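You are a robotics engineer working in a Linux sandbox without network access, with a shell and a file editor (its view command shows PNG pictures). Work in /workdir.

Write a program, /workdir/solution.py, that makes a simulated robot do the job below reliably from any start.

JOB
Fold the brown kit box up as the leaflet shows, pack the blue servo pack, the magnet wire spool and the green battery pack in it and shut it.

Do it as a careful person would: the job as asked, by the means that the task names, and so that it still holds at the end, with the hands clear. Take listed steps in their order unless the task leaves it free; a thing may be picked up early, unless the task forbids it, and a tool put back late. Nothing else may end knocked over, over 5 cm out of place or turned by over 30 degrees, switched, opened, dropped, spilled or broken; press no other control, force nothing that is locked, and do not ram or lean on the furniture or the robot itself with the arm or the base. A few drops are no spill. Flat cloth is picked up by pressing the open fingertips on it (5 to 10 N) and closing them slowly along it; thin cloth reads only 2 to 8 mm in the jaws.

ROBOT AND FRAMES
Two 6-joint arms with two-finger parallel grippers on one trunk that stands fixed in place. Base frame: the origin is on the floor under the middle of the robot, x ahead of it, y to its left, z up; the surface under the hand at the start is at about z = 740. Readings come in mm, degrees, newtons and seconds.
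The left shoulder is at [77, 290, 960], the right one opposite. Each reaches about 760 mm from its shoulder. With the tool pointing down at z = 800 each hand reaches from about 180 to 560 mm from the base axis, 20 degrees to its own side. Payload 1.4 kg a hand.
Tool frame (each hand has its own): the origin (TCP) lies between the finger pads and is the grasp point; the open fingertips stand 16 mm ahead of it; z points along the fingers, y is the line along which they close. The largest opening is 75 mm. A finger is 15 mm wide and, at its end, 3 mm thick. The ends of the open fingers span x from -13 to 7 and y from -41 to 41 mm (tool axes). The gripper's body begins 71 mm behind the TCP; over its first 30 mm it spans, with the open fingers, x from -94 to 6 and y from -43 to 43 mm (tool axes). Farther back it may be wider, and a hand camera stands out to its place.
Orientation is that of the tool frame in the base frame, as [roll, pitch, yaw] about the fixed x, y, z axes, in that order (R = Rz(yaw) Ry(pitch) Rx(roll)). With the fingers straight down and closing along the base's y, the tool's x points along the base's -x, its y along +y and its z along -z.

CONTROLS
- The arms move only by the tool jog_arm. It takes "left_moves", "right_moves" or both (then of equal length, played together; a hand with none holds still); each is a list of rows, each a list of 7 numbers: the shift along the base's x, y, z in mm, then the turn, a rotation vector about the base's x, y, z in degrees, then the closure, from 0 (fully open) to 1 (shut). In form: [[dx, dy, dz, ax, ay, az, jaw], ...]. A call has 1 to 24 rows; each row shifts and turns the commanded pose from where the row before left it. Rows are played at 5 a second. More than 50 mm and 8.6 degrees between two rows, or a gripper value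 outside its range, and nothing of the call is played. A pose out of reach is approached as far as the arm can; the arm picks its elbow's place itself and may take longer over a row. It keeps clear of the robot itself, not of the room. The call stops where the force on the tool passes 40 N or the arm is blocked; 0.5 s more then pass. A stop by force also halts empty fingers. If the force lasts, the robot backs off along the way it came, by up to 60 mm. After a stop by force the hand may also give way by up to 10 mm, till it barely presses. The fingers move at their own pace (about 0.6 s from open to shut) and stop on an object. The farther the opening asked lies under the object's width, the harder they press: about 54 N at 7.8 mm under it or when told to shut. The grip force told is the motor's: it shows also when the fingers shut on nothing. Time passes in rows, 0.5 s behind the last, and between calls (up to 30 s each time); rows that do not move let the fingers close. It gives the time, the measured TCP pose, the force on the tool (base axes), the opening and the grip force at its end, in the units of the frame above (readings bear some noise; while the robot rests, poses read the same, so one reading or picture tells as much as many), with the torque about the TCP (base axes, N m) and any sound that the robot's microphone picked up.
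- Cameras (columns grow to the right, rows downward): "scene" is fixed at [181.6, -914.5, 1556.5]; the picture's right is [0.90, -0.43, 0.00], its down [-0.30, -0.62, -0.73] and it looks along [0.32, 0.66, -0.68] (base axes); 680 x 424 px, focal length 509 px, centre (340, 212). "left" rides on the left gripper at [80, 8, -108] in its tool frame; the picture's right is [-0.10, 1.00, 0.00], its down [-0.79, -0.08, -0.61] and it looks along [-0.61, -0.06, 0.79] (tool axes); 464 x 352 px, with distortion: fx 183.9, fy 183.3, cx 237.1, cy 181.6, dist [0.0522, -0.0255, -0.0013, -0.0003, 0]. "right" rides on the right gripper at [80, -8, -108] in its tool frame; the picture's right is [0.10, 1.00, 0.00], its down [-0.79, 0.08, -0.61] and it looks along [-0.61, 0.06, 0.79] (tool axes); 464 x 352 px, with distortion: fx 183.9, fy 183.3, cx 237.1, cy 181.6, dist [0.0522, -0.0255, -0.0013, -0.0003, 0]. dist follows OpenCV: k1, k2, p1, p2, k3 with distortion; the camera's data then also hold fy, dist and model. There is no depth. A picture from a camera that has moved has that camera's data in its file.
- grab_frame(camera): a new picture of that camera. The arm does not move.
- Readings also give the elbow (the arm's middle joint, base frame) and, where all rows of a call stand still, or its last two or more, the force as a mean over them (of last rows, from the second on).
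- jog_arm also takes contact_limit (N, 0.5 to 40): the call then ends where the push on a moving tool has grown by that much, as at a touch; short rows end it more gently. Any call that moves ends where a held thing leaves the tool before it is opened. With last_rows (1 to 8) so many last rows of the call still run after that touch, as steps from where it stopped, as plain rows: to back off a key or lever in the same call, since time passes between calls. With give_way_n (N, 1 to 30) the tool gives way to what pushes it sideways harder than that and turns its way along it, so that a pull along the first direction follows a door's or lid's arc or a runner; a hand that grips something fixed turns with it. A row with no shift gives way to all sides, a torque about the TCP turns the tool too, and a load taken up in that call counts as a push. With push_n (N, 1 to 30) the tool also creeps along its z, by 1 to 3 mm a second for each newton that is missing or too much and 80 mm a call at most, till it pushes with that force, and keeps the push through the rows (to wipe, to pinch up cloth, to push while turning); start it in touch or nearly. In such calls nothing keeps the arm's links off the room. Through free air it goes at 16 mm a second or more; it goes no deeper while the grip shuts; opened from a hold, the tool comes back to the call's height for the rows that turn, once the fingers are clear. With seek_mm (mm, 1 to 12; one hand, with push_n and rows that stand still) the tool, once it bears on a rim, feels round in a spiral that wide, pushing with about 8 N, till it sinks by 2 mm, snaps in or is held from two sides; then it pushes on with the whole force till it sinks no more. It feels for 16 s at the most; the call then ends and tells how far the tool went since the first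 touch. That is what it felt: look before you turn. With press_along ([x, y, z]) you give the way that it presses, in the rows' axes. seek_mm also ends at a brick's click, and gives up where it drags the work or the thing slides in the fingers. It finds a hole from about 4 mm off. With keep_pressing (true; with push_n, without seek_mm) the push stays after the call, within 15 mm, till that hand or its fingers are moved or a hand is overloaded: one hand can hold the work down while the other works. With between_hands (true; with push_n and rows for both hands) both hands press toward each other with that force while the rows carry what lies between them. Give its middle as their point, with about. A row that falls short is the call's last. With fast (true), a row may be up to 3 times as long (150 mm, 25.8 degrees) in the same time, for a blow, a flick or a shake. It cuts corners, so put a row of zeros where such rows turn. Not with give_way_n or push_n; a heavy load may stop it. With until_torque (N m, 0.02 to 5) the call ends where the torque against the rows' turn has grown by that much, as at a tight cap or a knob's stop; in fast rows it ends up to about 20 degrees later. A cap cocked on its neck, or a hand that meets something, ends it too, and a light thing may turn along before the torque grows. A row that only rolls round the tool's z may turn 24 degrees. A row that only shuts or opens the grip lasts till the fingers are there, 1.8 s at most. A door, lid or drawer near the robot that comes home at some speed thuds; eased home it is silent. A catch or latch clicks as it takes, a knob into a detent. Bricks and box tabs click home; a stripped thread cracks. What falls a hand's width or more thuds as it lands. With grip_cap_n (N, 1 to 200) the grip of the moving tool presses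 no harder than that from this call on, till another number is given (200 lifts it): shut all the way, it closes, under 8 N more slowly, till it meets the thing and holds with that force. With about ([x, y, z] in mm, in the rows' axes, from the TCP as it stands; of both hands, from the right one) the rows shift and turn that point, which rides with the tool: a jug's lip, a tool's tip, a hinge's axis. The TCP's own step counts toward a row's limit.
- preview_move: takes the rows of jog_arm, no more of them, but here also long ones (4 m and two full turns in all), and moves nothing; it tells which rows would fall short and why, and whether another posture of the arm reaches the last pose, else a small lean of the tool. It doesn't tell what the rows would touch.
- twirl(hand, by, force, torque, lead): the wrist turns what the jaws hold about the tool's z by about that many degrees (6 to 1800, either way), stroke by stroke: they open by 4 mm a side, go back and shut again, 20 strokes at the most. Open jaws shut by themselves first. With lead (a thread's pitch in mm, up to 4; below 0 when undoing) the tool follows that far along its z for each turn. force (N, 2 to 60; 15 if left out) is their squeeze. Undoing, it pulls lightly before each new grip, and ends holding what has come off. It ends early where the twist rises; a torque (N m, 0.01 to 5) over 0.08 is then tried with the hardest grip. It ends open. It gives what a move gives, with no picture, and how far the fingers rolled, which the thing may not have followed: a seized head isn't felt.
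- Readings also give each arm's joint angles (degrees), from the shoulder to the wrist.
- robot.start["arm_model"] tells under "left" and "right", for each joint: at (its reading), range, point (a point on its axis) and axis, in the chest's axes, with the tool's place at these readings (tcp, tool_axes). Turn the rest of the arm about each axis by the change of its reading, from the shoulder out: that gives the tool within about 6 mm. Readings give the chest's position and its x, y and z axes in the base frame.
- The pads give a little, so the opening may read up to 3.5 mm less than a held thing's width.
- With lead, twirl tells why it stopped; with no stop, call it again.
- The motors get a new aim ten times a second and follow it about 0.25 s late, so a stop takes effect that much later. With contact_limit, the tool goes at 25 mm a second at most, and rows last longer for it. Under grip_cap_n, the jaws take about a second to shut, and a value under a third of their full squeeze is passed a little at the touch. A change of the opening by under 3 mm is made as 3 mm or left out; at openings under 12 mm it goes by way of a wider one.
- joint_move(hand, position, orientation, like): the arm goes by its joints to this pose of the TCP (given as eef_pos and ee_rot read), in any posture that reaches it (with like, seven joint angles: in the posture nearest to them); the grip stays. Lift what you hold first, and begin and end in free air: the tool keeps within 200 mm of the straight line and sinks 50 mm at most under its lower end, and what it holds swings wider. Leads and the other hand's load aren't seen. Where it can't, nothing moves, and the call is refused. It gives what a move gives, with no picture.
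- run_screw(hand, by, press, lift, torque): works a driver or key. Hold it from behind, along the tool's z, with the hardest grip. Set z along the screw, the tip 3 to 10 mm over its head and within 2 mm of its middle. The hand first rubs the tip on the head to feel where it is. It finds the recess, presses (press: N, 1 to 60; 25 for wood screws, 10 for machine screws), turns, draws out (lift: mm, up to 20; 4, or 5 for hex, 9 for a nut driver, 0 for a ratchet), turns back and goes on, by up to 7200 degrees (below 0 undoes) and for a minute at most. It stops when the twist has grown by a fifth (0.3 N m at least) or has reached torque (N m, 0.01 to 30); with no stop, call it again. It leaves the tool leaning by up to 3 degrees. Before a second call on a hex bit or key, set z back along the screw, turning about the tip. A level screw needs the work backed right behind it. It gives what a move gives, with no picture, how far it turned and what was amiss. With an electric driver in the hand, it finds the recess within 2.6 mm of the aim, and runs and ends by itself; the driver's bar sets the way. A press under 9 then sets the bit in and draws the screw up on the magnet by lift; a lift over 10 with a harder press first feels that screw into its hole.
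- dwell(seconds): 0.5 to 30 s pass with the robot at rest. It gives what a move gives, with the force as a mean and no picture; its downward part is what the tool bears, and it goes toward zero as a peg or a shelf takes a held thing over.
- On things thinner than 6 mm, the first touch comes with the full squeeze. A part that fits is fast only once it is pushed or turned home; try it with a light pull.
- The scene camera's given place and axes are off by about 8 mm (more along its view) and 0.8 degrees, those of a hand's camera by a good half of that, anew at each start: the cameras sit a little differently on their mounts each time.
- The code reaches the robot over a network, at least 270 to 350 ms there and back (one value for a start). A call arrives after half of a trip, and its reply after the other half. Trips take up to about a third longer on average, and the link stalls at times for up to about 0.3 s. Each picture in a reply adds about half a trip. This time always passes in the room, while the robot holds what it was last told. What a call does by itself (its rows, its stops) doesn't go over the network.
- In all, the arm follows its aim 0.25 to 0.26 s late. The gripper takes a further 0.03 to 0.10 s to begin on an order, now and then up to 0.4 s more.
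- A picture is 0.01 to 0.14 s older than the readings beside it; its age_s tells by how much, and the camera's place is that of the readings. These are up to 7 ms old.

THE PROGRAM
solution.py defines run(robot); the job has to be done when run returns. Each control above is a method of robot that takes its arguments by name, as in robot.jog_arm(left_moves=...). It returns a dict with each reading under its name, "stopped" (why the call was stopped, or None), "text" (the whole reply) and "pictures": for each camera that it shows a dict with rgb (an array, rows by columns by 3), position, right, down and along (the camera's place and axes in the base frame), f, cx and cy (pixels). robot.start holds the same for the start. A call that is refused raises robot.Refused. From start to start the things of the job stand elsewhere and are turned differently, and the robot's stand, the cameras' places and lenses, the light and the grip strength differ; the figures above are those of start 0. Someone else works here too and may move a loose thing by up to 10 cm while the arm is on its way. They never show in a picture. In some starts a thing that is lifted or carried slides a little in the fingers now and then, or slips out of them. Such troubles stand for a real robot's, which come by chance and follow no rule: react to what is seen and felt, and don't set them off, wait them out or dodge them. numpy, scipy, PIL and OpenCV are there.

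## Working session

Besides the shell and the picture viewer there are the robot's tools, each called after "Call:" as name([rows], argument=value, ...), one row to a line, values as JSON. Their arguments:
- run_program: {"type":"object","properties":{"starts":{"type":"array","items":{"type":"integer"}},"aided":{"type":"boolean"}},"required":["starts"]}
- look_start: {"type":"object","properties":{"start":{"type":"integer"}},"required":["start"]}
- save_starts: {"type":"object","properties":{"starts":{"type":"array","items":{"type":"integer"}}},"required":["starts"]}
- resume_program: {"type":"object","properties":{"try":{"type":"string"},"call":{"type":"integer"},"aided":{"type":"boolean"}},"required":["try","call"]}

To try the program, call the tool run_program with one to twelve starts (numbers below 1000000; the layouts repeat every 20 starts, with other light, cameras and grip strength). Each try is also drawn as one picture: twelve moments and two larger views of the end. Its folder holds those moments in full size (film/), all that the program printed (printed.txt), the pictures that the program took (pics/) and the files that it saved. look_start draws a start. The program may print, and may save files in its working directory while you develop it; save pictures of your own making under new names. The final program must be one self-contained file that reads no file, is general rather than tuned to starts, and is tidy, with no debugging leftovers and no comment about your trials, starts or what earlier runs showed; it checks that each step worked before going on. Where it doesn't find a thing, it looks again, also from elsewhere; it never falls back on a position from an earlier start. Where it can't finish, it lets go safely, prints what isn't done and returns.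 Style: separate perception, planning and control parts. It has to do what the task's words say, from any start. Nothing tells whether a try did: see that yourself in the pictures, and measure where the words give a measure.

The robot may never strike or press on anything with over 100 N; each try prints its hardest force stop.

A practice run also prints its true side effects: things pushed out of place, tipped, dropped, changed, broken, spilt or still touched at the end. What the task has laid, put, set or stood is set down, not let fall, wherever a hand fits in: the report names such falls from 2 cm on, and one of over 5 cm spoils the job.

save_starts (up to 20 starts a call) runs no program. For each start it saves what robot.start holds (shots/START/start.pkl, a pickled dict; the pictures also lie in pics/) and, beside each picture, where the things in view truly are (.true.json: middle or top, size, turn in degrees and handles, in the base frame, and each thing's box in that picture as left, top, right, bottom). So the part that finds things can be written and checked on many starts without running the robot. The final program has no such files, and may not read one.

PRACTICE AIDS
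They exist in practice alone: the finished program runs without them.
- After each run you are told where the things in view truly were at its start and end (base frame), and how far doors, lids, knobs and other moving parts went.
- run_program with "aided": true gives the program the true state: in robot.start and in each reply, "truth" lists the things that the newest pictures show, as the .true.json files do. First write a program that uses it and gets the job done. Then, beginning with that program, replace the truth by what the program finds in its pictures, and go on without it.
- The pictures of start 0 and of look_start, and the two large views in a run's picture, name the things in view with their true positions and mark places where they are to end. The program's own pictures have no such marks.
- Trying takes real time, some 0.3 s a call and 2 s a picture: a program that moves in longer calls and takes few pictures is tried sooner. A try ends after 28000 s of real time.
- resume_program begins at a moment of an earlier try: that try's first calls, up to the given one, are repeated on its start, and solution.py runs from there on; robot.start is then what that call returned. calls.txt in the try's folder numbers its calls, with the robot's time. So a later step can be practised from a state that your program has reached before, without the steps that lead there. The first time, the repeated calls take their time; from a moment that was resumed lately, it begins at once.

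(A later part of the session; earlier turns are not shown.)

Call:
run_program(starts=[52,32,40,41,43,46,50,53,54,55,58,59], aided=true)

```text
start 52: the program ran to its end; ended at 1091 s after 462 calls; force stops 1, the hardest at 40 N; side effects: none; picture: runs/087_start52/film.png
truly, at the start (base frame, mm): brown kit box middle [298.0, 78.0, 741.0], turned -145.0 degrees; blue servo pack middle [551.0, 172.0, 752.0], turned 88.0 degrees; brown kit box inside top [299.0, 77.0, 743.0], turned -145.0 degrees; magnet wire spool middle [535.0, 24.0, 751.0], turned -67.0 degrees; green battery pack middle [553.0, -116.0, 751.0], turned 123.0 degrees; brown kit box left front ear middle [329.0, 223.0, 741.0], turned to -0.0 degrees (shut 90.0, open 0.0); brown kit box left side middle [387.0, 140.0, 741.0], turned to -0.0 degrees (shut 90.0, open 0.0); brown kit box right lid wing middle [330.0, -139.0, 741.0], turned to 0.0 degrees (shut 90.0, open 0.0); brown kit box right back ear middle [266.0, -65.0, 741.0], turned to 0.0 degrees (shut 90.0, open 0.0); brown kit box front wall middle [241.0, 160.0, 741.0], turned to -0.0 degrees (shut 90.0, open 0.0); brown kit box lid middle [409.0, -80.0, 741.0], turned to 0.0 degrees (shut 90.0, open 0.0); brown kit box wall top middle [225.0, 183.0, 741.0], turned to -0.0 degrees (shut 90.0, open 0.0); brown kit box left back ear middle [443.0, 59.0, 741.0], turned to 0.0 degrees (shut 90.0, open 0.0); brown kit box inner wall middle [209.0, 205.0, 741.0], turned to 0.0 degrees (shut 90.0, open 0.0); brown kit box back wall middle [355.0, -3.0, 741.0], turned to -0.0 degrees (shut 90.0, open 0.0); red t-shirt middle [295.0, 402.0, 775.0], its own corners (two of the hem, then the upper outer ends) [[249.0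, 396.0, 743.0], [290.0, 389.0, 741.0], [341.0, 330.0, 741.0], [275.0, 504.0, 741.0]], the middle of its top edge [348.0, 416.0, 747.0], 20% lying open
truly, at the end (base frame, mm): brown kit box middle [333.0, 47.0, 741.0], turned -157.0 degrees; blue servo pack middle [315.0, 11.0, 755.0], turned 20.0 degrees; brown kit box inside top [334.0, 46.0, 743.0], turned -157.0 degrees; magnet wire spool middle [364.0, 63.0, 754.0], turned -26.0 degrees; folded blue t-shirt middle [343.0, -363.0, 771.0], turned -92.0 degrees; red t-shirt middle [295.0, 402.0, 775.0], its own corners (two of the hem, then the upper outer ends) [[249.0, 396.0, 743.0], [290.0, 389.0, 741.0], [341.0, 330.0, 741.0], [275.0, 504.0, 741.0]], the middle of its top edge [348.0, 416.0, 747.0], 20% lying open; folded blue t-shirt middle [348.0, -360.0, 750.0], turned -95.0 degrees; brown kit box wall top middle [306.0, 113.0, 791.0], turned to 84.8 degrees (shut 90.0, open 0.0); brown kit box front wall middle [304.0, 116.0, 766.0], turned to 89.4 degrees (shut 90.0, open 0.0); brown kit box inner wall middle [307.0, 110.0, 767.0], turned to 94.3 degrees (shut 90.0, open 0.0); brown kit box lid flap middle [309.0, 106.0, 764.0], turned to 84.8 degrees (shut 90.0, open 0.0); blue tray middle [279.0, -570.0, 757.0], turned -90.0 degrees; green t-shirt middle [553.0, 415.0, 775.0], its own corners (two of the hem, then the upper outer ends) [[598.0, 420.0, 743.0], [557.0, 427.0, 741.0], [507.0, 487.0, 741.0], [573.0, 313.0, 741.0]], the middle of its top edge [499.0, 401.0, 747.0], 20% lying open; brown kit box left side middle [411.0, 80.0, 766.0], turned to 89.7 degrees (shut 90.0, open 0.0); brown kit box right back ear middle [309.0, -40.0, 766.0], turned to 89.6 degrees (shut 90.0, open 0.0); yellow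 tray middle [482.0, -570.0, 755.0], turned -90.0 degrees
truly, parts that move: brown kit box left front ear turns from 90 (shut) to 0 (open) degrees: -0 at the start, -26 to 157.4 on the way, 89.6 at the end; brown kit box left side turns from 90 (shut) to 0 (open) degrees: -0 at the start, -0 to 148 on the way, 89.7 at the end; brown kit box right lid wing turns from 90 (shut) to 0 (open) degrees: 0 at the start, 0 to 171.1 on the way, 98.3 at the end; brown kit box right back ear turns from 90 (shut) to 0 (open) degrees: 0 at the start, -28.6 to 157.6 on the way, 89.6 at the end; brown kit box front wall turns from 90 (shut) to 0 (open) degrees: -0 at the start, -0.5 to 90.6 on the way, 89.4 at the end; brown kit box lid turns from 90 (shut) to 0 (open) degrees: 0 at the start, -0.6 to 95 on the way, 95 at the end; brown kit box wall top turns from 90 (shut) to 0 (open) degrees: -0 at the start, -0.5 to 89.2 on the way, 84.8 at the end; brown kit box left back ear turns from 90 (shut) to 0 (open) degrees: 0 at the start, -26.3 to 137.9 on the way, 89.6 at the end

start 32: the program ran to its end; ended at 1022 s after 434 calls; force stops 0; side effects: none; picture: runs/087_start32/film.png
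truly, at the start (base frame, mm): brown kit box middle [298.0, 78.0, 741.0], turned -145.0 degrees; blue servo pack middle [551.0, 172.0, 752.0], turned 88.0 degrees; brown kit box inside top [299.0, 77.0, 743.0], turned -145.0 degrees; magnet wire spool middle [535.0, 24.0, 751.0], turned -67.0 degrees; green battery pack middle [553.0, -116.0, 751.0], turned 123.0 degrees; brown kit box left front ear middle [329.0, 223.0, 741.0], turned to -0.0 degrees (shut 90.0, open 0.0); brown kit box left side middle [387.0, 140.0, 741.0], turned to -0.0 degrees (shut 90.0, open 0.0); brown kit box front wall middle [241.0, 160.0, 741.0], turned to -0.0 degrees (shut 90.0, open 0.0); brown kit box wall top middle [225.0, 183.0, 741.0], turned to -0.0 degrees (shut 90.0, open 0.0); brown kit box inner wall middle [209.0, 205.0, 741.0], turned to 0.0 degrees (shut 90.0, open 0.0); brown kit box left back ear middle [443.0, 59.0, 741.0], turned to 0.0 degrees (shut 90.0, open 0.0); brown kit box right back ear middle [266.0, -65.0, 741.0], turned to 0.0 degrees (shut 90.0, open 0.0); brown kit box right lid wing middle [330.0, -139.0, 741.0], turned to 0.0 degrees (shut 90.0, open 0.0); brown kit box back wall middle [355.0, -3.0, 741.0], turned to -0.0 degrees (shut 90.0, open 0.0); red t-shirt middle [295.0, 402.0, 775.0], its own corners (two of the hem, then the upper outer ends) [[249.0, 396.0, 743.0], [290.0, 389.0, 741.0], [341.0, 330.0, 741.0], [275.0, 504.0, 741.0]], the middle of its top edge [348.0, 416.0, 747.0], 20% lying open; brown kit box right side middle [209.0, 16.0, 741.0], turned to -0.0 degrees (shut 90.0, open 0.0)
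truly, at the end (base frame, mm): brown kit box middle [329.0, 51.0, 741.0], turned -158.0 degrees; blue servo pack middle [310.0, 15.0, 755.0], turned 23.0 degrees; brown kit box inside top [330.0, 50.0, 743.0], turned -158.0 degrees; magnet wire spool middle [356.0, 69.0, 754.0], turned -30.0 degrees; folded blue t-shirt middle [346.0, -351.0, 771.0], turned -89.0 degrees; red t-shirt middle [295.0, 402.0, 775.0], its own corners (two of the hem, then the upper outer ends) [[249.0, 396.0, 743.0], [290.0, 389.0, 741.0], [341.0, 330.0, 741.0], [275.0, 504.0, 741.0]], the middle of its top edge [348.0, 416.0, 747.0], 20% lying open; folded blue t-shirt middle [349.0, -347.0, 750.0], turned -92.0 degrees; brown kit box wall top middle [302.0, 118.0, 791.0], turned to 86.5 degrees (shut 90.0, open 0.0); brown kit box front wall middle [301.0, 121.0, 766.0], turned to 89.4 degrees (shut 90.0, open 0.0); brown kit box inner wall middle [304.0, 114.0, 767.0], turned to 92.6 degrees (shut 90.0, open 0.0); brown kit box lid flap middle [306.0, 110.0, 764.0], turned to 84.6 degrees (shut 90.0, open 0.0); blue tray middle [279.0, -570.0, 757.0], turned -90.0 degrees; green t-shirt middle [553.0, 415.0, 775.0], its own corners (two of the hem, then the upper outer ends) [[598.0, 420.0, 743.0], [557.0, 427.0, 741.0], [507.0, 487.0, 741.0], [573.0, 313.0, 741.0]], the middle of its top edge [499.0, 401.0, 747.0], 20% lying open; brown kit box left side middle [407.0, 83.0, 766.0], turned to 90.5 degrees (shut 90.0, open 0.0); brown kit box left lid wing middle [403.0, 76.0, 769.0], turned to 95.3 degrees (shut 90.0, open 0.0); brown kit box lid middle [332.0, 45.0, 787.0], turned to 95.1 degrees (shut 90.0, open 0.0)
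truly, parts that move: brown kit box left front ear turns from 90 (shut) to 0 (open) degrees: -0 at the start, -31.4 to 157.7 on the way, 89.6 at the end; brown kit box left side turns from 90 (shut) to 0 (open) degrees: -0 at the start, -0 to 149.8 on the way, 90.5 at the end; brown kit box front wall turns from 90 (shut) to 0 (open) degrees: -0 at the start, -0.1 to 90.6 on the way, 89.4 at the end; brown kit box wall top turns from 90 (shut) to 0 (open) degrees: -0 at the start, -1.2 to 87.9 on the way, 86.5 at the end; brown kit box inner wall turns from 90 (shut) to 0 (open) degrees: 0 at the start, -0.9 to 133.8 on the way, 92.6 at the end; brown kit box left back ear turns from 90 (shut) to 0 (open) degrees: 0 at the start, -31.8 to 144.2 on the way, 89.5 at the end; brown kit box right back ear turns from 90 (shut) to 0 (open) degrees: 0 at the start, -26.4 to 157.4 on the way, 89.6 at the end; brown kit box right lid wing turns from 90 (shut) to 0 (open) degrees: 0 at the start, 0 to 172 on the way, 96.1 at the end

start 40: the program ran to its end; ended at 1080 s after 461 calls; force stops 0; side effects: none; picture: runs/087_start40/film.png
truly, at the start (base frame, mm): brown kit box middle [306.0, 16.0, 741.0], turned 166.0 degrees; blue servo pack middle [556.0, 111.0, 752.0], turned 74.0 degrees; brown kit box inside top [305.0, 14.0, 743.0], turned 166.0 degrees; magnet wire spool middle [542.0, 10.0, 751.0], turned 63.0 degrees; green battery pack middle [519.0, -115.0, 751.0], turned 67.0 degrees; brown kit box front wall middle [330.0, 112.0, 741.0], turned to -0.0 degrees (shut 90.0, open 0.0); brown kit box left lid wing middle [352.0, -199.0, 741.0], turned to 0.0 degrees (shut 90.0, open 0.0); brown kit box wall top middle [337.0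, 139.0, 741.0], turned to -0.0 degrees (shut 90.0, open 0.0); brown kit box inner wall middle [344.0, 166.0, 741.0], turned to 0.0 degrees (shut 90.0, open 0.0); brown kit box left back ear middle [386.0, -106.0, 741.0], turned to 0.0 degrees (shut 90.0, open 0.0); brown kit box right front ear middle [225.0, 140.0, 741.0], turned to -0.0 degrees (shut 90.0, open 0.0); brown kit box lid middle [258.0, -171.0, 741.0], turned to 0.0 degrees (shut 90.0, open 0.0); brown kit box back wall middle [281.0, -80.0, 741.0], turned to -0.0 degrees (shut 90.0, open 0.0); brown kit box right side middle [200.0, 43.0, 741.0], turned to -0.0 degrees (shut 90.0, open 0.0); brown kit box left front ear middle [435.0, 87.0, 741.0], turned to -0.0 degrees (shut 90.0, open 0.0); brown kit box lid flap middle [236.0, -258.0, 741.0], turned to 0.0 degrees (shut 90.0, open 0.0)
truly, at the end (base frame, mm): brown kit box middle [279.0, -31.0, 741.0], turned -176.0 degrees; blue servo pack middle [250.0, -62.0, 755.0], turned 1.0 degrees; brown kit box inside top [279.0, -33.0, 743.0], turned -176.0 degrees; magnet wire spool middle [306.0, -27.0, 754.0], turned 110.0 degrees; green battery pack middle [245.0, -7.0, 754.0], turned -176.0 degrees; red t-shirt middle [295.0, 352.0, 775.0], its own corners (two of the hem, then the upper outer ends) [[250.0, 346.0, 743.0], [290.0, 339.0, 741.0], [341.0, 279.0, 741.0], [275.0, 453.0, 741.0]], the middle of its top edge [349.0, 366.0, 747.0], 20% lying open; folded blue t-shirt middle [346.0, -400.0, 771.0], turned -89.0 degrees; folded blue t-shirt middle [349.0, -396.0, 750.0], turned -92.0 degrees; brown kit box back wall middle [284.0, -106.0, 766.0], turned to 87.6 degrees (shut 90.0, open 0.0); brown kit box right back ear middle [227.0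, -106.0, 766.0], turned to 89.5 degrees (shut 90.0, open 0.0); brown kit box left back ear middle [339.0, -99.0, 766.0], turned to 89.5 degrees (shut 90.0, open 0.0); green t-shirt middle [553.0, 365.0, 775.0], its own corners (two of the hem, then the upper outer ends) [[598.0, 370.0, 743.0], [558.0, 377.0, 741.0], [507.0, 437.0, 741.0], [573.0, 263.0, 741.0]], the middle of its top edge [499.0, 350.0, 747.0], 20% lying open; blue tray middle [279.0, -620.0, 757.0], turned -90.0 degrees; brown kit box wall top middle [274.0, 40.0, 791.0], turned to 84.8 degrees (shut 90.0, open 0.0); brown kit box lid middle [279.0, -38.0, 787.0], turned to 95.1 degrees (shut 90.0, open 0.0); brown kit box front wall middle [274.0, 44.0, 766.0], turned to 89.4 degrees (shut 90.0, open 0.0)
truly, parts that move: brown kit box front wall turns from 90 (shut) to 0 (open) degrees: -0 at the start, -1.3 to 90.7 on the way, 89.4 at the end; brown kit box left lid wing turns from 90 (shut) to 0 (open) degrees: 0 at the start, 0 to 170.7 on the way, 95.6 at the end; brown kit box wall top turns from 90 (shut) to 0 (open) degrees: -0 at the start, -0.4 to 89.5 on the way, 84.8 at the end; brown kit box inner wall turns from 90 (shut) to 0 (open) degrees: 0 at the start, 0 to 138.8 on the way, 94.4 at the end; brown kit box left back ear turns from 90 (shut) to 0 (open) degrees: 0 at the start, -55.3 to 155.7 on the way, 89.5 at the end; brown kit box right front ear turns from 90 (shut) to 0 (open) degrees: -0 at the start, -34 to 157.1 on the way, 89.6 at the end; brown kit box lid turns from 90 (shut) to 0 (open) degrees: 0 at the start, -0.2 to 95.1 on the way, 95.1 at the end; brown kit box back wall turns from 90 (shut) to 0 (open) degrees: -0 at the start, -1.7 to 90.5 on the way, 87.6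 at the end

start 41: the program ran to its end; ended at 1063 s after 483 calls; force stops 0; side effects: none; picture: runs/087_start41/film.png
truly, at the start (base frame, mm): brown kit box middle [305.0, -3.0, 741.0], turned 157.0 degrees; blue servo pack middle [550.0, 15.0, 752.0], turned 24.0 degrees; brown kit box inside top [305.0, -5.0, 743.0], turned 157.0 degrees; magnet wire spool middle [555.0, -72.0, 751.0], turned -3.0 degrees; green battery pack middle [516.0, -204.0, 751.0], turned -10.0 degrees; brown kit box left back ear middle [367.0, -137.0, 741.0], turned to 0.0 degrees (shut 90.0, open 0.0); brown kit box left lid wing middle [319.0, -223.0, 741.0], turned to 0.0 degrees (shut 90.0, open 0.0); brown kit box back wall middle [267.0, -95.0, 741.0], turned to -0.0 degrees (shut 90.0, open 0.0); brown kit box lid middle [230.0, -181.0, 741.0], turned to -0.0 degrees (shut 90.0, open 0.0); brown kit box left side middle [405.0, -46.0, 741.0], turned to -0.0 degrees (shut 90.0, open 0.0); brown kit box right side middle [205.0, 39.0, 741.0], turned to 0.0 degrees (shut 90.0, open 0.0); brown kit box right front ear middle [245.0, 131.0, 741.0], turned to -0.0 degrees (shut 90.0, open 0.0); brown kit box front wall middle [344.0, 88.0, 741.0], turned to -0.0 degrees (shut 90.0, open 0.0); brown kit box lid flap middle [195.0, -264.0, 741.0], turned to 0.0 degrees (shut 90.0, open 0.0); brown kit box wall top middle [355.0, 114.0, 741.0], turned to -0.0 degrees (shut 90.0, open 0.0); brown kit box inner wall middle [366.0, 139.0, 741.0], turned to -0.0 degrees (shut 90.0, open 0.0)
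truly, at the end (base frame, mm): brown kit box middle [345.0, 25.0, 741.0], turned -162.0 degrees; blue servo pack middle [323.0, -10.0, 755.0], turned 14.0 degrees; brown kit box inside top [346.0, 24.0, 743.0], turned -162.0 degrees; magnet wire spool middle [378.0, 42.0, 754.0], turned -148.0 degrees; red t-shirt middle [295.0, 302.0, 775.0], its own corners (two of the hem, then the upper outer ends) [[250.0, 296.0, 743.0], [290.0, 289.0, 741.0], [341.0, 229.0, 741.0], [275.0, 403.0, 741.0]], the middle of its top edge [349.0, 316.0, 747.0], 20% lying open; folded blue t-shirt middle [346.0, -450.0, 771.0], turned -89.0 degrees; folded blue t-shirt middle [349.0, -446.0, 750.0], turned -91.0 degrees; brown kit box wall top middle [323.0, 93.0, 791.0], turned to 81.5 degrees (shut 90.0, open 0.0); green t-shirt middle [553.0, 314.0, 775.0], its own corners (two of the hem, then the upper outer ends) [[598.0, 320.0, 743.0], [558.0, 327.0, 741.0], [507.0, 387.0, 741.0], [573.0, 213.0, 741.0]], the middle of its top edge [499.0, 300.0, 747.0], 20% lying open; brown kit box front wall middle [322.0, 96.0, 766.0], turned to 89.5 degrees (shut 90.0, open 0.0); brown kit box inner wall middle [324.0, 90.0, 767.0], turned to 97.6 degrees (shut 90.0, open 0.0); brown kit box lid flap middle [326.0, 85.0, 764.0], turned to 84.8 degrees (shut 90.0, open 0.0); brown kit box right back ear middle [313.0, -60.0, 766.0], turned to 89.8 degrees (shut 90.0, open 0.0); brown kit box back wall middle [368.0, -47.0, 766.0], turned to 87.6 degrees (shut 90.0, open 0.0); brown kit box left side middle [425.0, 51.0, 766.0], turned to 89.7 degrees (shut 90.0, open 0.0); brown kit box lid middle [347.0, 19.0, 787.0], turned to 94.9 degrees (shut 90.0, open 0.0)
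truly, parts that move: brown kit box left back ear turns from 90 (shut) to 0 (open) degrees: 0 at the start, -25.8 to 156.4 on the way, 90 at the end; brown kit box left lid wing turns from 90 (shut) to 0 (open) degrees: 0 at the start, 0 to 169 on the way, 94.9 at the end; brown kit box back wall turns from 90 (shut) to 0 (open) degrees: -0 at the start, -2 to 90.5 on the way, 87.6 at the end; brown kit box lid turns from 90 (shut) to 0 (open) degrees: -0 at the start, -0.5 to 94.9 on the way, 94.9 at the end; brown kit box left side turns from 90 (shut) to 0 (open) degrees: -0 at the start, -0 to 147.8 on the way, 89.7 at the end; brown kit box right side turns from 90 (shut) to 0 (open) degrees: 0 at the start, 0 to 148.9 on the way, 89.7 at the end; brown kit box right front ear turns from 90 (shut) to 0 (open) degrees: -0 at the start, -28.2 to 156.4 on the way, 89.6 at the end; brown kit box front wall turns from 90 (shut) to 0 (open) degrees: -0 at the start, -0.8 to 90.7 on the way, 89.5 at the end

start 43: the program ran to its end; ended at 1112 s after 467 calls; force stops 1, the hardest at 40 N; side effects: none; picture: runs/087_start43/film.png
truly, at the start (base frame, mm): brown kit box middle [342.0, 32.0, 741.0], turned 155.0 degrees; blue servo pack middle [526.0, 123.0, 752.0], turned 157.0 degrees; brown kit box inside top [341.0, 31.0, 743.0], turned 155.0 degrees; magnet wire spool middle [520.0, -8.0, 751.0], turned -102.0 degrees; green battery pack middle [545.0, -137.0, 751.0], turned -77.0 degrees; brown kit box right front ear middle [286.0, 169.0, 741.0], turned to -0.0 degrees (shut 90.0, open 0.0); brown kit box front wall middle [384.0, 123.0, 741.0], turned to -0.0 degrees (shut 90.0, open 0.0); brown kit box wall top middle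 [395.0, 148.0, 741.0], turned to -0.0 degrees (shut 90.0, open 0.0); brown kit box right side middle [243.0, 78.0, 741.0], turned to -0.0 degrees (shut 90.0, open 0.0); brown kit box inner wall middle [407.0, 173.0, 741.0], turned to 0.0 degrees (shut 90.0, open 0.0); brown kit box lid middle [261.0, -143.0, 741.0], turned to 0.0 degrees (shut 90.0, open 0.0); brown kit box back wall middle [300.0, -58.0, 741.0], turned to -0.0 degrees (shut 90.0, open 0.0); brown kit box left lid wing middle [349.0, -187.0, 741.0], turned to 0.0 degrees (shut 90.0, open 0.0); brown kit box left front ear middle [483.0, 78.0, 741.0], turned to -0.0 degrees (shut 90.0, open 0.0); brown kit box left back ear middle [399.0, -103.0, 741.0], turned to 0.0 degrees (shut 90.0, open 0.0); brown kit box right back ear middle [202.0, -12.0, 741.0], turned to 0.0 degrees (shut 90.0, open 0.0)
truly, at the end (base frame, mm): brown kit box middle [301.0, -55.0, 741.0], turned -177.0 degrees; blue servo pack middle [274.0, -87.0, 755.0], turned -1.0 degrees; brown kit box inside top [301.0, -57.0, 743.0], turned -177.0 degrees; magnet wire spool middle [334.0, -56.0, 754.0], turned -50.0 degrees; green battery pack middle [269.0, -31.0, 754.0], turned -172.0 degrees; red t-shirt middle [295.0, 352.0, 775.0], its own corners (two of the hem, then the upper outer ends) [[249.0, 346.0, 743.0], [290.0, 339.0, 741.0], [341.0, 279.0, 741.0], [275.0, 453.0, 741.0]], the middle of its top edge [349.0, 366.0, 747.0], 21% lying open; folded blue t-shirt middle [345.0, -413.0, 771.0], turned -95.0 degrees; folded blue t-shirt middle [351.0, -410.0, 750.0], turned -97.0 degrees; brown kit box back wall middle [305.0, -131.0, 766.0], turned to 87.7 degrees (shut 90.0, open 0.0); brown kit box right back ear middle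 [248.0, -129.0, 766.0], turned to 89.5 degrees (shut 90.0, open 0.0); green t-shirt middle [553.0, 365.0, 775.0], its own corners (two of the hem, then the upper outer ends) [[598.0, 370.0, 743.0], [558.0, 377.0, 741.0], [507.0, 437.0, 741.0], [573.0, 263.0, 741.0]], the middle of its top edge [499.0, 350.0, 747.0], 20% lying open; brown kit box left back ear middle [361.0, -123.0, 766.0], turned to 89.7 degrees (shut 90.0, open 0.0); blue tray middle [279.0, -620.0, 757.0], turned -90.0 degrees; brown kit box lid middle [301.0, -62.0, 787.0], turned to 95.1 degrees (shut 90.0, open 0.0); brown kit box right lid wing middle [224.0, -64.0, 769.0], turned to 96.5 degrees (shut 90.0, open 0.0); brown kit box right side middle [217.0, -60.0, 766.0], turned to 90.0 degrees (shut 90.0, open 0.0)
truly, parts that move: brown kit box right front ear turns from 90 (shut) to 0 (open) degrees: -0 at the start, -29.3 to 155.5 on the way, 89.6 at the end; brown kit box front wall turns from 90 (shut) to 0 (open) degrees: -0 at the start, -0.8 to 90.6 on the way, 89.4 at the end; brown kit box wall top turns from 90 (shut) to 0 (open) degrees: -0 at the start, -0.8 to 90.1 on the way, 82.5 at the end; brown kit box right side turns from 90 (shut) to 0 (open) degrees: -0 at the start, -0.3 to 149.3 on the way, 90 at the end; brown kit box inner wall turns from 90 (shut) to 0 (open) degrees: 0 at the start, -0.5 to 135.5 on the way, 96.6 at the end; brown kit box lid turns from 90 (shut) to 0 (open) degrees: 0 at the start, -0.2 to 95.1 on the way, 95.1 at the end; brown kit box back wall turns from 90 (shut) to 0 (open) degrees: -0 at the start, -1.7 to 90.5 on the way, 87.7 at the end; brown kit box left lid wing turns from 90 (shut) to 0 (open) degrees: 0 at the start, 0 to 172 on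 the way, 96.5 at the end

start 46: the program ran to its end; ended at 1086 s after 445 calls; force stops 0; side effects: none; picture: runs/087_start46/film.png
truly, at the start (base frame, mm): brown kit box middle [327.0, -20.0, 741.0], turned -177.0 degrees; blue servo pack middle [599.0, 72.0, 752.0], turned -62.0 degrees; brown kit box inside top [327.0, -22.0, 743.0], turned -177.0 degrees; magnet wire spool middle [586.0, -22.0, 751.0], turned 109.0 degrees; green battery pack middle [574.0, -161.0, 751.0], turned 86.0 degrees; brown kit box wall top middle [320.0, 107.0, 741.0], turned to -0.0 degrees (shut 90.0, open 0.0); brown kit box inner wall middle [318.0, 134.0, 741.0], turned to 0.0 degrees (shut 90.0, open 0.0); brown kit box front wall middle [321.0, 79.0, 741.0], turned to -0.0 degrees (shut 90.0, open 0.0); brown kit box right front ear middle [213.0, 74.0, 741.0], turned to -0.0 degrees (shut 90.0, open 0.0); brown kit box left front ear middle [430.0, 86.0, 741.0], turned to -0.0 degrees (shut 90.0, open 0.0); red t-shirt middle [345.0, 302.0, 775.0], its own corners (two of the hem, then the upper outer ends) [[299.0, 296.0, 743.0], [340.0, 289.0, 741.0], [391.0, 230.0, 741.0], [325.0, 404.0, 741.0]], the middle of its top edge [398.0, 316.0, 747.0], 20% lying open; brown kit box back wall middle [332.0, -119.0, 741.0], turned to -0.0 degrees (shut 90.0, open 0.0); brown kit box right side middle [218.0, -26.0, 741.0], turned to -0.0 degrees (shut 90.0, open 0.0); brown kit box left side middle [435.0, -14.0, 741.0], turned to -0.0 degrees (shut 90.0, open 0.0); brown kit box right back ear middle [224.0, -124.0, 741.0], turned to 0.0 degrees (shut 90.0, open 0.0); brown kit box lid middle [338.0, -213.0, 741.0], turned to 0.0 degrees (shut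 90.0, open 0.0)
truly, at the end (base frame, mm): brown kit box middle [289.0, -46.0, 741.0], turned -176.0 degrees; blue servo pack middle [260.0, -78.0, 755.0], turned -176.0 degrees; brown kit box inside top [289.0, -48.0, 743.0], turned -176.0 degrees; red t-shirt middle [345.0, 302.0, 775.0], its own corners (two of the hem, then the upper outer ends) [[299.0, 296.0, 743.0], [340.0, 289.0, 741.0], [391.0, 230.0, 741.0], [325.0, 404.0, 741.0]], the middle of its top edge [398.0, 316.0, 747.0], 20% lying open; folded blue t-shirt middle [396.0, -450.0, 771.0], turned -89.0 degrees; folded blue t-shirt middle [399.0, -445.0, 750.0], turned -91.0 degrees; brown kit box back wall middle [294.0, -122.0, 766.0], turned to 87.7 degrees (shut 90.0, open 0.0); brown kit box right back ear middle [237.0, -121.0, 766.0], turned to 89.4 degrees (shut 90.0, open 0.0); brown kit box left back ear middle [350.0, -114.0, 766.0], turned to 89.7 degrees (shut 90.0, open 0.0); brown kit box lid middle [289.0, -53.0, 787.0], turned to 95.1 degrees (shut 90.0, open 0.0); green t-shirt middle [603.0, 315.0, 775.0], its own corners (two of the hem, then the upper outer ends) [[648.0, 320.0, 743.0], [607.0, 327.0, 741.0], [557.0, 387.0, 741.0], [623.0, 213.0, 741.0]], the middle of its top edge [549.0, 301.0, 747.0], 20% lying open; brown kit box right lid wing middle [212.0, -56.0, 769.0], turned to 97.3 degrees (shut 90.0, open 0.0); brown kit box wall top middle [285.0, 25.0, 791.0], turned to 82.4 degrees (shut 90.0, open 0.0); brown kit box right side middle [205.0, -51.0, 766.0], turned to 89.7 degrees (shut 90.0, open 0.0); brown kit box front wall middle [284.0, 29.0, 766.0], turned to 89.5 degrees (shut 90.0, open 0.0); brown kit box inner wall middle [285.0, 21.0, 767.0], turned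 to 96.8 degrees (shut 90.0, open 0.0)
truly, parts that move: brown kit box wall top turns from 90 (shut) to 0 (open) degrees: -0 at the start, -1.9 to 87.5 on the way, 82.4 at the end; brown kit box inner wall turns from 90 (shut) to 0 (open) degrees: 0 at the start, 0 to 132.4 on the way, 96.8 at the end; brown kit box front wall turns from 90 (shut) to 0 (open) degrees: -0 at the start, -1.4 to 90.7 on the way, 89.5 at the end; brown kit box right front ear turns from 90 (shut) to 0 (open) degrees: -0 at the start, -30.5 to 157.2 on the way, 89.6 at the end; brown kit box left front ear turns from 90 (shut) to 0 (open) degrees: -0 at the start, -20.5 to 154.1 on the way, 89.6 at the end; brown kit box back wall turns from 90 (shut) to 0 (open) degrees: -0 at the start, -2.5 to 90.5 on the way, 87.7 at the end; brown kit box right side turns from 90 (shut) to 0 (open) degrees: -0 at the start, -0 to 149.4 on the way, 89.7 at the end; brown kit box left side turns from 90 (shut) to 0 (open) degrees: -0 at the start, -0 to 142.9 on the way, 89.7 at the end

start 50: the program ran to its end; ended at 1356 s after 552 calls; force stops 0; side effects: none; picture: runs/087_start50/film.png
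truly, at the start (base frame, mm): brown kit box middle [447.0, 5.0, 741.0], turned 174.0 degrees; blue servo pack middle [627.0, 33.0, 752.0], turned -22.0 degrees; brown kit box inside top [447.0, 3.0, 743.0], turned 174.0 degrees; magnet wire spool middle [649.0, -117.0, 751.0], turned -42.0 degrees; green battery pack middle [626.0, -201.0, 751.0], turned 110.0 degrees; brown kit box right lid wing middle [328.0, -180.0, 741.0], turned to 0.0 degrees (shut 90.0, open 0.0); brown kit box lid middle [426.0, -188.0, 741.0], turned to 0.0 degrees (shut 90.0, open 0.0); brown kit box right back ear middle [328.0, -82.0, 741.0], turned to 0.0 degrees (shut 90.0, open 0.0); brown kit box lid flap middle [417.0, -276.0, 741.0], turned to 0.0 degrees (shut 90.0, open 0.0); brown kit box right front ear middle [350.0, 116.0, 741.0], turned to -0.0 degrees (shut 90.0, open 0.0); brown kit box back wall middle [436.0, -94.0, 741.0], turned to -0.0 degrees (shut 90.0, open 0.0); brown kit box right side middle [339.0, 16.0, 741.0], turned to -0.0 degrees (shut 90.0, open 0.0); red t-shirt middle [395.0, 302.0, 775.0], its own corners (two of the hem, then the upper outer ends) [[350.0, 296.0, 743.0], [390.0, 289.0, 741.0], [441.0, 229.0, 741.0], [375.0, 403.0, 741.0]], the middle of its top edge [449.0, 316.0, 747.0], 20% lying open; brown kit box left lid wing middle [523.0, -201.0, 741.0], turned to 0.0 degrees (shut 90.0, open 0.0); brown kit box wall top middle [460.0, 131.0, 741.0], turned to -0.0 degrees (shut 90.0, open 0.0); brown kit box front wall middle [457.0, 103.0, 741.0], turned to -0.0 degrees (shut 90.0, open 0.0)
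truly, at the end (base frame, mm): brown kit box middle [350.0, -88.0, 741.0], turned 175.0 degrees; blue servo pack middle [317.0, -112.0, 755.0], turned -6.0 degrees; brown kit box inside top [350.0, -90.0, 743.0], turned 175.0 degrees; magnet wire spool middle [388.0, -82.0, 754.0], turned -85.0 degrees; green battery pack middle [330.0, -54.0, 754.0], turned 175.0 degrees; red t-shirt middle [395.0, 302.0, 774.0], its own corners (two of the hem, then the upper outer ends) [[349.0, 296.0, 743.0], [390.0, 289.0, 741.0], [456.0, 233.0, 741.0], [375.0, 403.0, 741.0]], the middle of its top edge [448.0, 316.0, 747.0], 21% lying open; folded blue t-shirt middle [446.0, -455.0, 771.0], turned -90.0 degrees; brown kit box back wall middle [344.0, -164.0, 766.0], turned to 87.6 degrees (shut 90.0, open 0.0); brown kit box right back ear middle [288.0, -155.0, 766.0], turned to 89.5 degrees (shut 90.0, open 0.0); folded blue t-shirt middle [449.0, -446.0, 750.0], turned -91.0 degrees; brown kit box left back ear middle [400.0, -165.0, 766.0], turned to 89.4 degrees (shut 90.0, open 0.0); brown kit box lid middle [350.0, -95.0, 787.0], turned to 95.1 degrees (shut 90.0, open 0.0); brown kit box right lid wing middle [272.0, -86.0, 768.0], turned to 95.6 degrees (shut 90.0, open 0.0); brown kit box right side middle [267.0, -81.0, 766.0], turned to 90.2 degrees (shut 90.0, open 0.0); brown kit box left lid wing middle [427.0, -100.0, 769.0], turned to 96.9 degrees (shut 90.0, open 0.0); brown kit box left side middle [434.0, -96.0, 766.0], turned to 89.7 degrees (shut 90.0, open 0.0)
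truly, parts that move: brown kit box right lid wing turns from 90 (shut) to 0 (open) degrees: 0 at the start, 0 to 169.9 on the way, 95.6 at the end; brown kit box lid turns from 90 (shut) to 0 (open) degrees: 0 at the start, -0.3 to 95.1 on the way, 95.1 at the end; brown kit box right back ear turns from 90 (shut) to 0 (open) degrees: 0 at the start, -26.9 to 157.4 on the way, 89.5 at the end; brown kit box lid flap turns from 90 (shut) to 0 (open) degrees: 0 at the start, 0 to 113.2 on the way, 84.6 at the end; brown kit box right front ear turns from 90 (shut) to 0 (open) degrees: -0 at the start, -26.7 to 157 on the way, 89.6 at the end; brown kit box back wall turns from 90 (shut) to 0 (open) degrees: -0 at the start, -1.4 to 90.5 on the way, 87.6 at the end; brown kit box right side turns from 90 (shut) to 0 (open) degrees: -0 at the start, -0 to 148.2 on the way, 90.2 at the end; brown kit box left lid wing turns from 90 (shut) to 0 (open) degrees: 0 at the start, 0 to 172 on the way, 96.9 at the end

start 53: the program ran to its end; ended at 1238 s after 499 calls; force stops 0; side effects: none; picture: runs/087_start53/film.png
truly, at the start (base frame, mm): brown kit box middle [409.0, 85.0, 741.0], turned 178.0 degrees; blue servo pack middle [617.0, 92.0, 752.0], turned 72.0 degrees; brown kit box inside top [409.0, 84.0, 743.0], turned 178.0 degrees; magnet wire spool middle [667.0, -18.0, 751.0], turned 49.0 degrees; green battery pack middle [644.0, -118.0, 751.0], turned -139.0 degrees; brown kit box right lid wing middle [305.0, -107.0, 741.0], turned to 0.0 degrees (shut 90.0, open 0.0); brown kit box right side middle [301.0, 89.0, 741.0], turned to -0.0 degrees (shut 90.0, open 0.0); brown kit box right front ear middle [304.0, 190.0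, 741.0], turned to -0.0 degrees (shut 90.0, open 0.0); brown kit box lid middle [403.0, -108.0, 741.0], turned to 0.0 degrees (shut 90.0, open 0.0); brown kit box lid flap middle [400.0, -197.0, 741.0], turned to 0.0 degrees (shut 90.0, open 0.0); brown kit box right back ear middle [298.0, -10.0, 741.0], turned to 0.0 degrees (shut 90.0, open 0.0); brown kit box front wall middle [413.0, 185.0, 741.0], turned to -0.0 degrees (shut 90.0, open 0.0); brown kit box wall top middle [414.0, 213.0, 741.0], turned to -0.0 degrees (shut 90.0, open 0.0); brown kit box back wall middle [406.0, -14.0, 741.0], turned to -0.0 degrees (shut 90.0, open 0.0); brown kit box inner wall middle [415.0, 240.0, 741.0], turned to 0.0 degrees (shut 90.0, open 0.0); brown kit box left lid wing middle [501.0, -114.0, 741.0], turned to 0.0 degrees (shut 90.0, open 0.0)
truly, at the end (base frame, mm): brown kit box middle [374.0, -57.0, 741.0], turned -170.0 degrees; blue servo pack middle [349.0, -85.0, 755.0], turned 10.0 degrees; brown kit box inside top [374.0, -58.0, 743.0], turned -170.0 degrees; magnet wire spool middle [410.0, -46.0, 754.0], turned 47.0 degrees; green battery pack middle [337.0, -35.0, 754.0], turned 8.0 degrees; red t-shirt middle [395.0, 401.0, 775.0], its own corners (two of the hem, then the upper outer ends) [[350.0, 396.0, 743.0], [390.0, 389.0, 741.0], [441.0, 329.0, 741.0], [375.0, 503.0, 741.0]], the middle of its top edge [449.0, 416.0, 747.0], 20% lying open; folded blue t-shirt middle [447.0, -362.0, 771.0], turned -91.0 degrees; folded blue t-shirt middle [452.0, -359.0, 750.0], turned -94.0 degrees; brown kit box right back ear middle [331.0, -136.0, 765.0], turned to 89.5 degrees (shut 90.0, open 0.0); brown kit box back wall middle [386.0, -131.0, 766.0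], turned to 87.6 degrees (shut 90.0, open 0.0); blue tray middle [379.0, -570.0, 757.0], turned -90.0 degrees; brown kit box right lid wing middle [298.0, -74.0, 769.0], turned to 96.9 degrees (shut 90.0, open 0.0); brown kit box right side middle [292.0, -71.0, 766.0], turned to 91.5 degrees (shut 90.0, open 0.0); brown kit box left back ear middle [441.0, -118.0, 766.0], turned to 89.5 degrees (shut 90.0, open 0.0); brown kit box lid middle [375.0, -64.0, 787.0], turned to 95.1 degrees (shut 90.0, open 0.0); brown kit box wall top middle [362.0, 14.0, 791.0], turned to 81.2 degrees (shut 90.0, open 0.0)
truly, parts that move: brown kit box right lid wing turns from 90 (shut) to 0 (open) degrees: 0 at the start, 0 to 172 on the way, 96.9 at the end; brown kit box right side turns from 90 (shut) to 0 (open) degrees: -0 at the start, -0 to 148.4 on the way, 91.5 at the end; brown kit box right front ear turns from 90 (shut) to 0 (open) degrees: -0 at the start, -27.4 to 156 on the way, 89.6 at the end; brown kit box lid turns from 90 (shut) to 0 (open) degrees: 0 at the start, -0.5 to 95.1 on the way, 95.1 at the end; brown kit box lid flap turns from 90 (shut) to 0 (open) degrees: 0 at the start, 0 to 113.1 on the way, 85.2 at the end; brown kit box right back ear turns from 90 (shut) to 0 (open) degrees: 0 at the start, -27.7 to 157 on the way, 89.5 at the end; brown kit box front wall turns from 90 (shut) to 0 (open) degrees: -0 at the start, -4.5 to 90.7 on the way, 89.5 at the end; brown kit box wall top turns from 90 (shut) to 0 (open) degrees: -0 at the start, -3.3 to 87.8 on the way, 81.2 at the end

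start 54: the program ran to its end; ended at 1310 s after 568 calls; force stops 0; side effects: none; picture: runs/087_start54/film.png
truly, at the start (base frame, mm): brown kit box middle [295.0, 120.0, 741.0], turned -153.0 degrees; blue servo pack middle [567.0, 214.0, 752.0], turned 23.0 degrees; brown kit box inside top [296.0, 119.0, 743.0], turned -153.0 degrees; magnet wire spool middle [536.0, 88.0, 751.0], turned 120.0 degrees; green battery pack middle [537.0, -61.0, 751.0], turned -108.0 degrees; brown kit box left front ear middle [345.0, 259.0, 741.0], turned to -0.0 degrees (shut 90.0, open 0.0); brown kit box left side middle [392.0, 170.0, 741.0], turned to -0.0 degrees (shut 90.0, open 0.0); brown kit box front wall middle [249.0, 208.0, 741.0], turned to -0.0 degrees (shut 90.0, open 0.0); brown kit box wall top middle [236.0, 233.0, 741.0], turned to -0.0 degrees (shut 90.0, open 0.0); brown kit box right back ear middle [244.0, -17.0, 741.0], turned to 0.0 degrees (shut 90.0, open 0.0); brown kit box right lid wing middle [299.0, -99.0, 741.0], turned to 0.0 degrees (shut 90.0, open 0.0); brown kit box inner wall middle [224.0, 257.0, 741.0], turned to 0.0 degrees (shut 90.0, open 0.0); brown kit box lid middle [384.0, -51.0, 741.0], turned to 0.0 degrees (shut 90.0, open 0.0); brown kit box back wall middle [341.0, 32.0, 741.0], turned to -0.0 degrees (shut 90.0, open 0.0); brown kit box left back ear middle [437.0, 83.0, 741.0], turned to 0.0 degrees (shut 90.0, open 0.0); brown kit box right side middle [199.0, 70.0, 741.0], turned to -0.0 degrees (shut 90.0, open 0.0)
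truly, at the end (base frame, mm): brown kit box middle [278.0, -6.0, 741.0], turned -166.0 degrees; blue servo pack middle [256.0, -45.0, 755.0], turned -161.0 degrees; brown kit box inside top [278.0, -8.0, 743.0], turned -166.0 degrees; magnet wire spool middle [310.0, 4.0, 754.0], turned 173.0 degrees; green battery pack middle [243.0, 15.0, 754.0], turned -171.0 degrees; folded blue t-shirt middle [342.0, -313.0, 771.0], turned -93.0 degrees; folded blue t-shirt middle [348.0, -309.0, 750.0], turned -95.0 degrees; red t-shirt middle [295.0, 452.0, 775.0], its own corners (two of the hem, then the upper outer ends) [[249.0, 446.0, 743.0], [290.0, 439.0, 741.0], [341.0, 380.0, 741.0], [275.0, 554.0, 741.0]], the middle of its top edge [348.0, 466.0, 747.0], 20% lying open; blue tray middle [279.0, -520.0, 757.0], turned -90.0 degrees; brown kit box right back ear middle [240.0, -89.0, 766.0], turned to 89.4 degrees (shut 90.0, open 0.0); brown kit box back wall middle [296.0, -80.0, 766.0], turned to 87.6 degrees (shut 90.0, open 0.0); yellow tray middle [482.0, -520.0, 755.0], turned -90.0 degrees; brown kit box wall top middle [261.0, 63.0, 791.0], turned to 86.6 degrees (shut 90.0, open 0.0); brown kit box left back ear middle [349.0, -62.0, 766.0], turned to 89.5 degrees (shut 90.0, open 0.0); brown kit box front wall middle [260.0, 67.0, 766.0], turned to 89.4 degrees (shut 90.0, open 0.0); green t-shirt middle [553.0, 465.0, 775.0], its own corners (two of the hem, then the upper outer ends) [[598.0, 470.0, 743.0], [557.0, 477.0, 741.0], [507.0, 537.0, 741.0], [573.0, 363.0, 741.0]], the middle of its top edge [499.0, 451.0, 747.0], 20% lying open
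truly, parts that move: brown kit box left front ear turns from 90 (shut) to 0 (open) degrees: -0 at the start, -31.4 to 155.1 on the way, 89.6 at the end; brown kit box left side turns from 90 (shut) to 0 (open) degrees: -0 at the start, -0 to 149.7 on the way, 90.5 at the end; brown kit box front wall turns from 90 (shut) to 0 (open) degrees: -0 at the start, -0.1 to 90.6 on the way, 89.4 at the end; brown kit box wall top turns from 90 (shut) to 0 (open) degrees: -0 at the start, -1.1 to 89 on the way, 86.6 at the end; brown kit box right back ear turns from 90 (shut) to 0 (open) degrees: 0 at the start, -32.4 to 157.1 on the way, 89.4 at the end; brown kit box right lid wing turns from 90 (shut) to 0 (open) degrees: 0 at the start, 0 to 167.8 on the way, 93.7 at the end; brown kit box inner wall turns from 90 (shut) to 0 (open) degrees: 0 at the start, -1.1 to 138.2 on the way, 92.6 at the end; brown kit box lid turns from 90 (shut) to 0 (open) degrees: 0 at the start, -0.2 to 95.1 on the way, 95.1 at the end

start 55: the program ran to its end; ended at 1093 s after 467 calls; force stops 0; side effects: none; picture: runs/087_start55/film.png
truly, at the start (base frame, mm): brown kit box middle [370.0, 62.0, 741.0], turned -179.0 degrees; blue servo pack middle [599.0, 109.0, 752.0], turned 80.0 degrees; brown kit box inside top [370.0, 60.0, 743.0], turned -179.0 degrees; magnet wire spool middle [598.0, -19.0, 751.0], turned 16.0 degrees; green battery pack middle [564.0, -114.0, 751.0], turned -117.0 degrees; brown kit box right front ear middle [259.0, 160.0, 741.0], turned to -0.0 degrees (shut 90.0, open 0.0); brown kit box front wall middle [368.0, 161.0, 741.0], turned to -0.0 degrees (shut 90.0, open 0.0); brown kit box wall top middle [367.0, 189.0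, 741.0], turned to -0.0 degrees (shut 90.0, open 0.0); brown kit box inner wall middle [367.0, 216.0, 741.0], turned to 0.0 degrees (shut 90.0, open 0.0); brown kit box right side middle [261.0, 59.0, 741.0], turned to -0.0 degrees (shut 90.0, open 0.0); brown kit box right lid wing middle [276.0, -137.0, 741.0], turned to 0.0 degrees (shut 90.0, open 0.0); brown kit box right back ear middle [264.0, -39.0, 741.0], turned to 0.0 degrees (shut 90.0, open 0.0); brown kit box left front ear middle [476.0, 164.0, 741.0], turned to -0.0 degrees (shut 90.0, open 0.0); brown kit box lid middle [374.0, -132.0, 741.0], turned to 0.0 degrees (shut 90.0, open 0.0); brown kit box back wall middle [372.0, -38.0, 741.0], turned to -0.0 degrees (shut 90.0, open 0.0); brown kit box left side middle [479.0, 64.0, 741.0], turned to -0.0 degrees (shut 90.0, open 0.0)
truly, at the end (base frame, mm): brown kit box middle [343.0, -91.0, 741.0], turned 175.0 degrees; blue servo pack middle [310.0, -117.0, 755.0], turned 174.0 degrees; brown kit box inside top [343.0, -93.0, 743.0], turned 175.0 degrees; green battery pack middle [310.0, -60.0, 754.0], turned 174.0 degrees; red t-shirt middle [345.0, 402.0, 775.0], its own corners (two of the hem, then the upper outer ends) [[299.0, 396.0, 743.0], [340.0, 389.0, 741.0], [391.0, 330.0, 741.0], [325.0, 504.0, 741.0]], the middle of its top edge [398.0, 416.0, 747.0], 20% lying open; folded blue t-shirt middle [396.0, -350.0, 771.0], turned -89.0 degrees; folded blue t-shirt middle [399.0, -345.0, 750.0], turned -91.0 degrees; brown kit box back wall middle [337.0, -166.0, 766.0], turned to 87.6 degrees (shut 90.0, open 0.0); brown kit box right back ear middle [281.0, -158.0, 766.0], turned to 89.4 degrees (shut 90.0, open 0.0); brown kit box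 left back ear middle [394.0, -167.0, 766.0], turned to 89.7 degrees (shut 90.0, open 0.0); brown kit box lid middle [342.0, -98.0, 787.0], turned to 94.9 degrees (shut 90.0, open 0.0); blue tray middle [329.0, -570.0, 757.0], turned -90.0 degrees; brown kit box right lid wing middle [265.0, -89.0, 769.0], turned to 93.8 degrees (shut 90.0, open 0.0); brown kit box right side middle [259.0, -84.0, 766.0], turned to 89.8 degrees (shut 90.0, open 0.0); brown kit box left lid wing middle [420.0, -102.0, 769.0], turned to 96.2 degrees (shut 90.0, open 0.0); brown kit box left side middle [427.0, -98.0, 766.0], turned to 89.7 degrees (shut 90.0, open 0.0)
truly, parts that move: brown kit box right front ear turns from 90 (shut) to 0 (open) degrees: -0 at the start, -25.1 to 156.8 on the way, 89.6 at the end; brown kit box front wall turns from 90 (shut) to 0 (open) degrees: -0 at the start, -0.6 to 90.7 on the way, 89.4 at the end; brown kit box wall top turns from 90 (shut) to 0 (open) degrees: -0 at the start, -0.4 to 89.4 on the way, 87.3 at the end; brown kit box inner wall turns from 90 (shut) to 0 (open) degrees: 0 at the start, 0 to 138.7 on the way, 91.9 at the end; brown kit box right side turns from 90 (shut) to 0 (open) degrees: -0 at the start, -0 to 147.6 on the way, 89.8 at the end; brown kit box right lid wing turns from 90 (shut) to 0 (open) degrees: 0 at the start, 0 to 167.4 on the way, 93.8 at the end; brown kit box right back ear turns from 90 (shut) to 0 (open) degrees: 0 at the start, -25.4 to 157.4 on the way, 89.4 at the end; brown kit box left front ear turns from 90 (shut) to 0 (open) degrees: -0 at the start, -29.9 to 152.6 on the way, 89.6 at the end

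start 58: the program ran to its end; ended at 1294 s after 564 calls; force stops 0; side effects: none; picture: runs/087_start58/film.png
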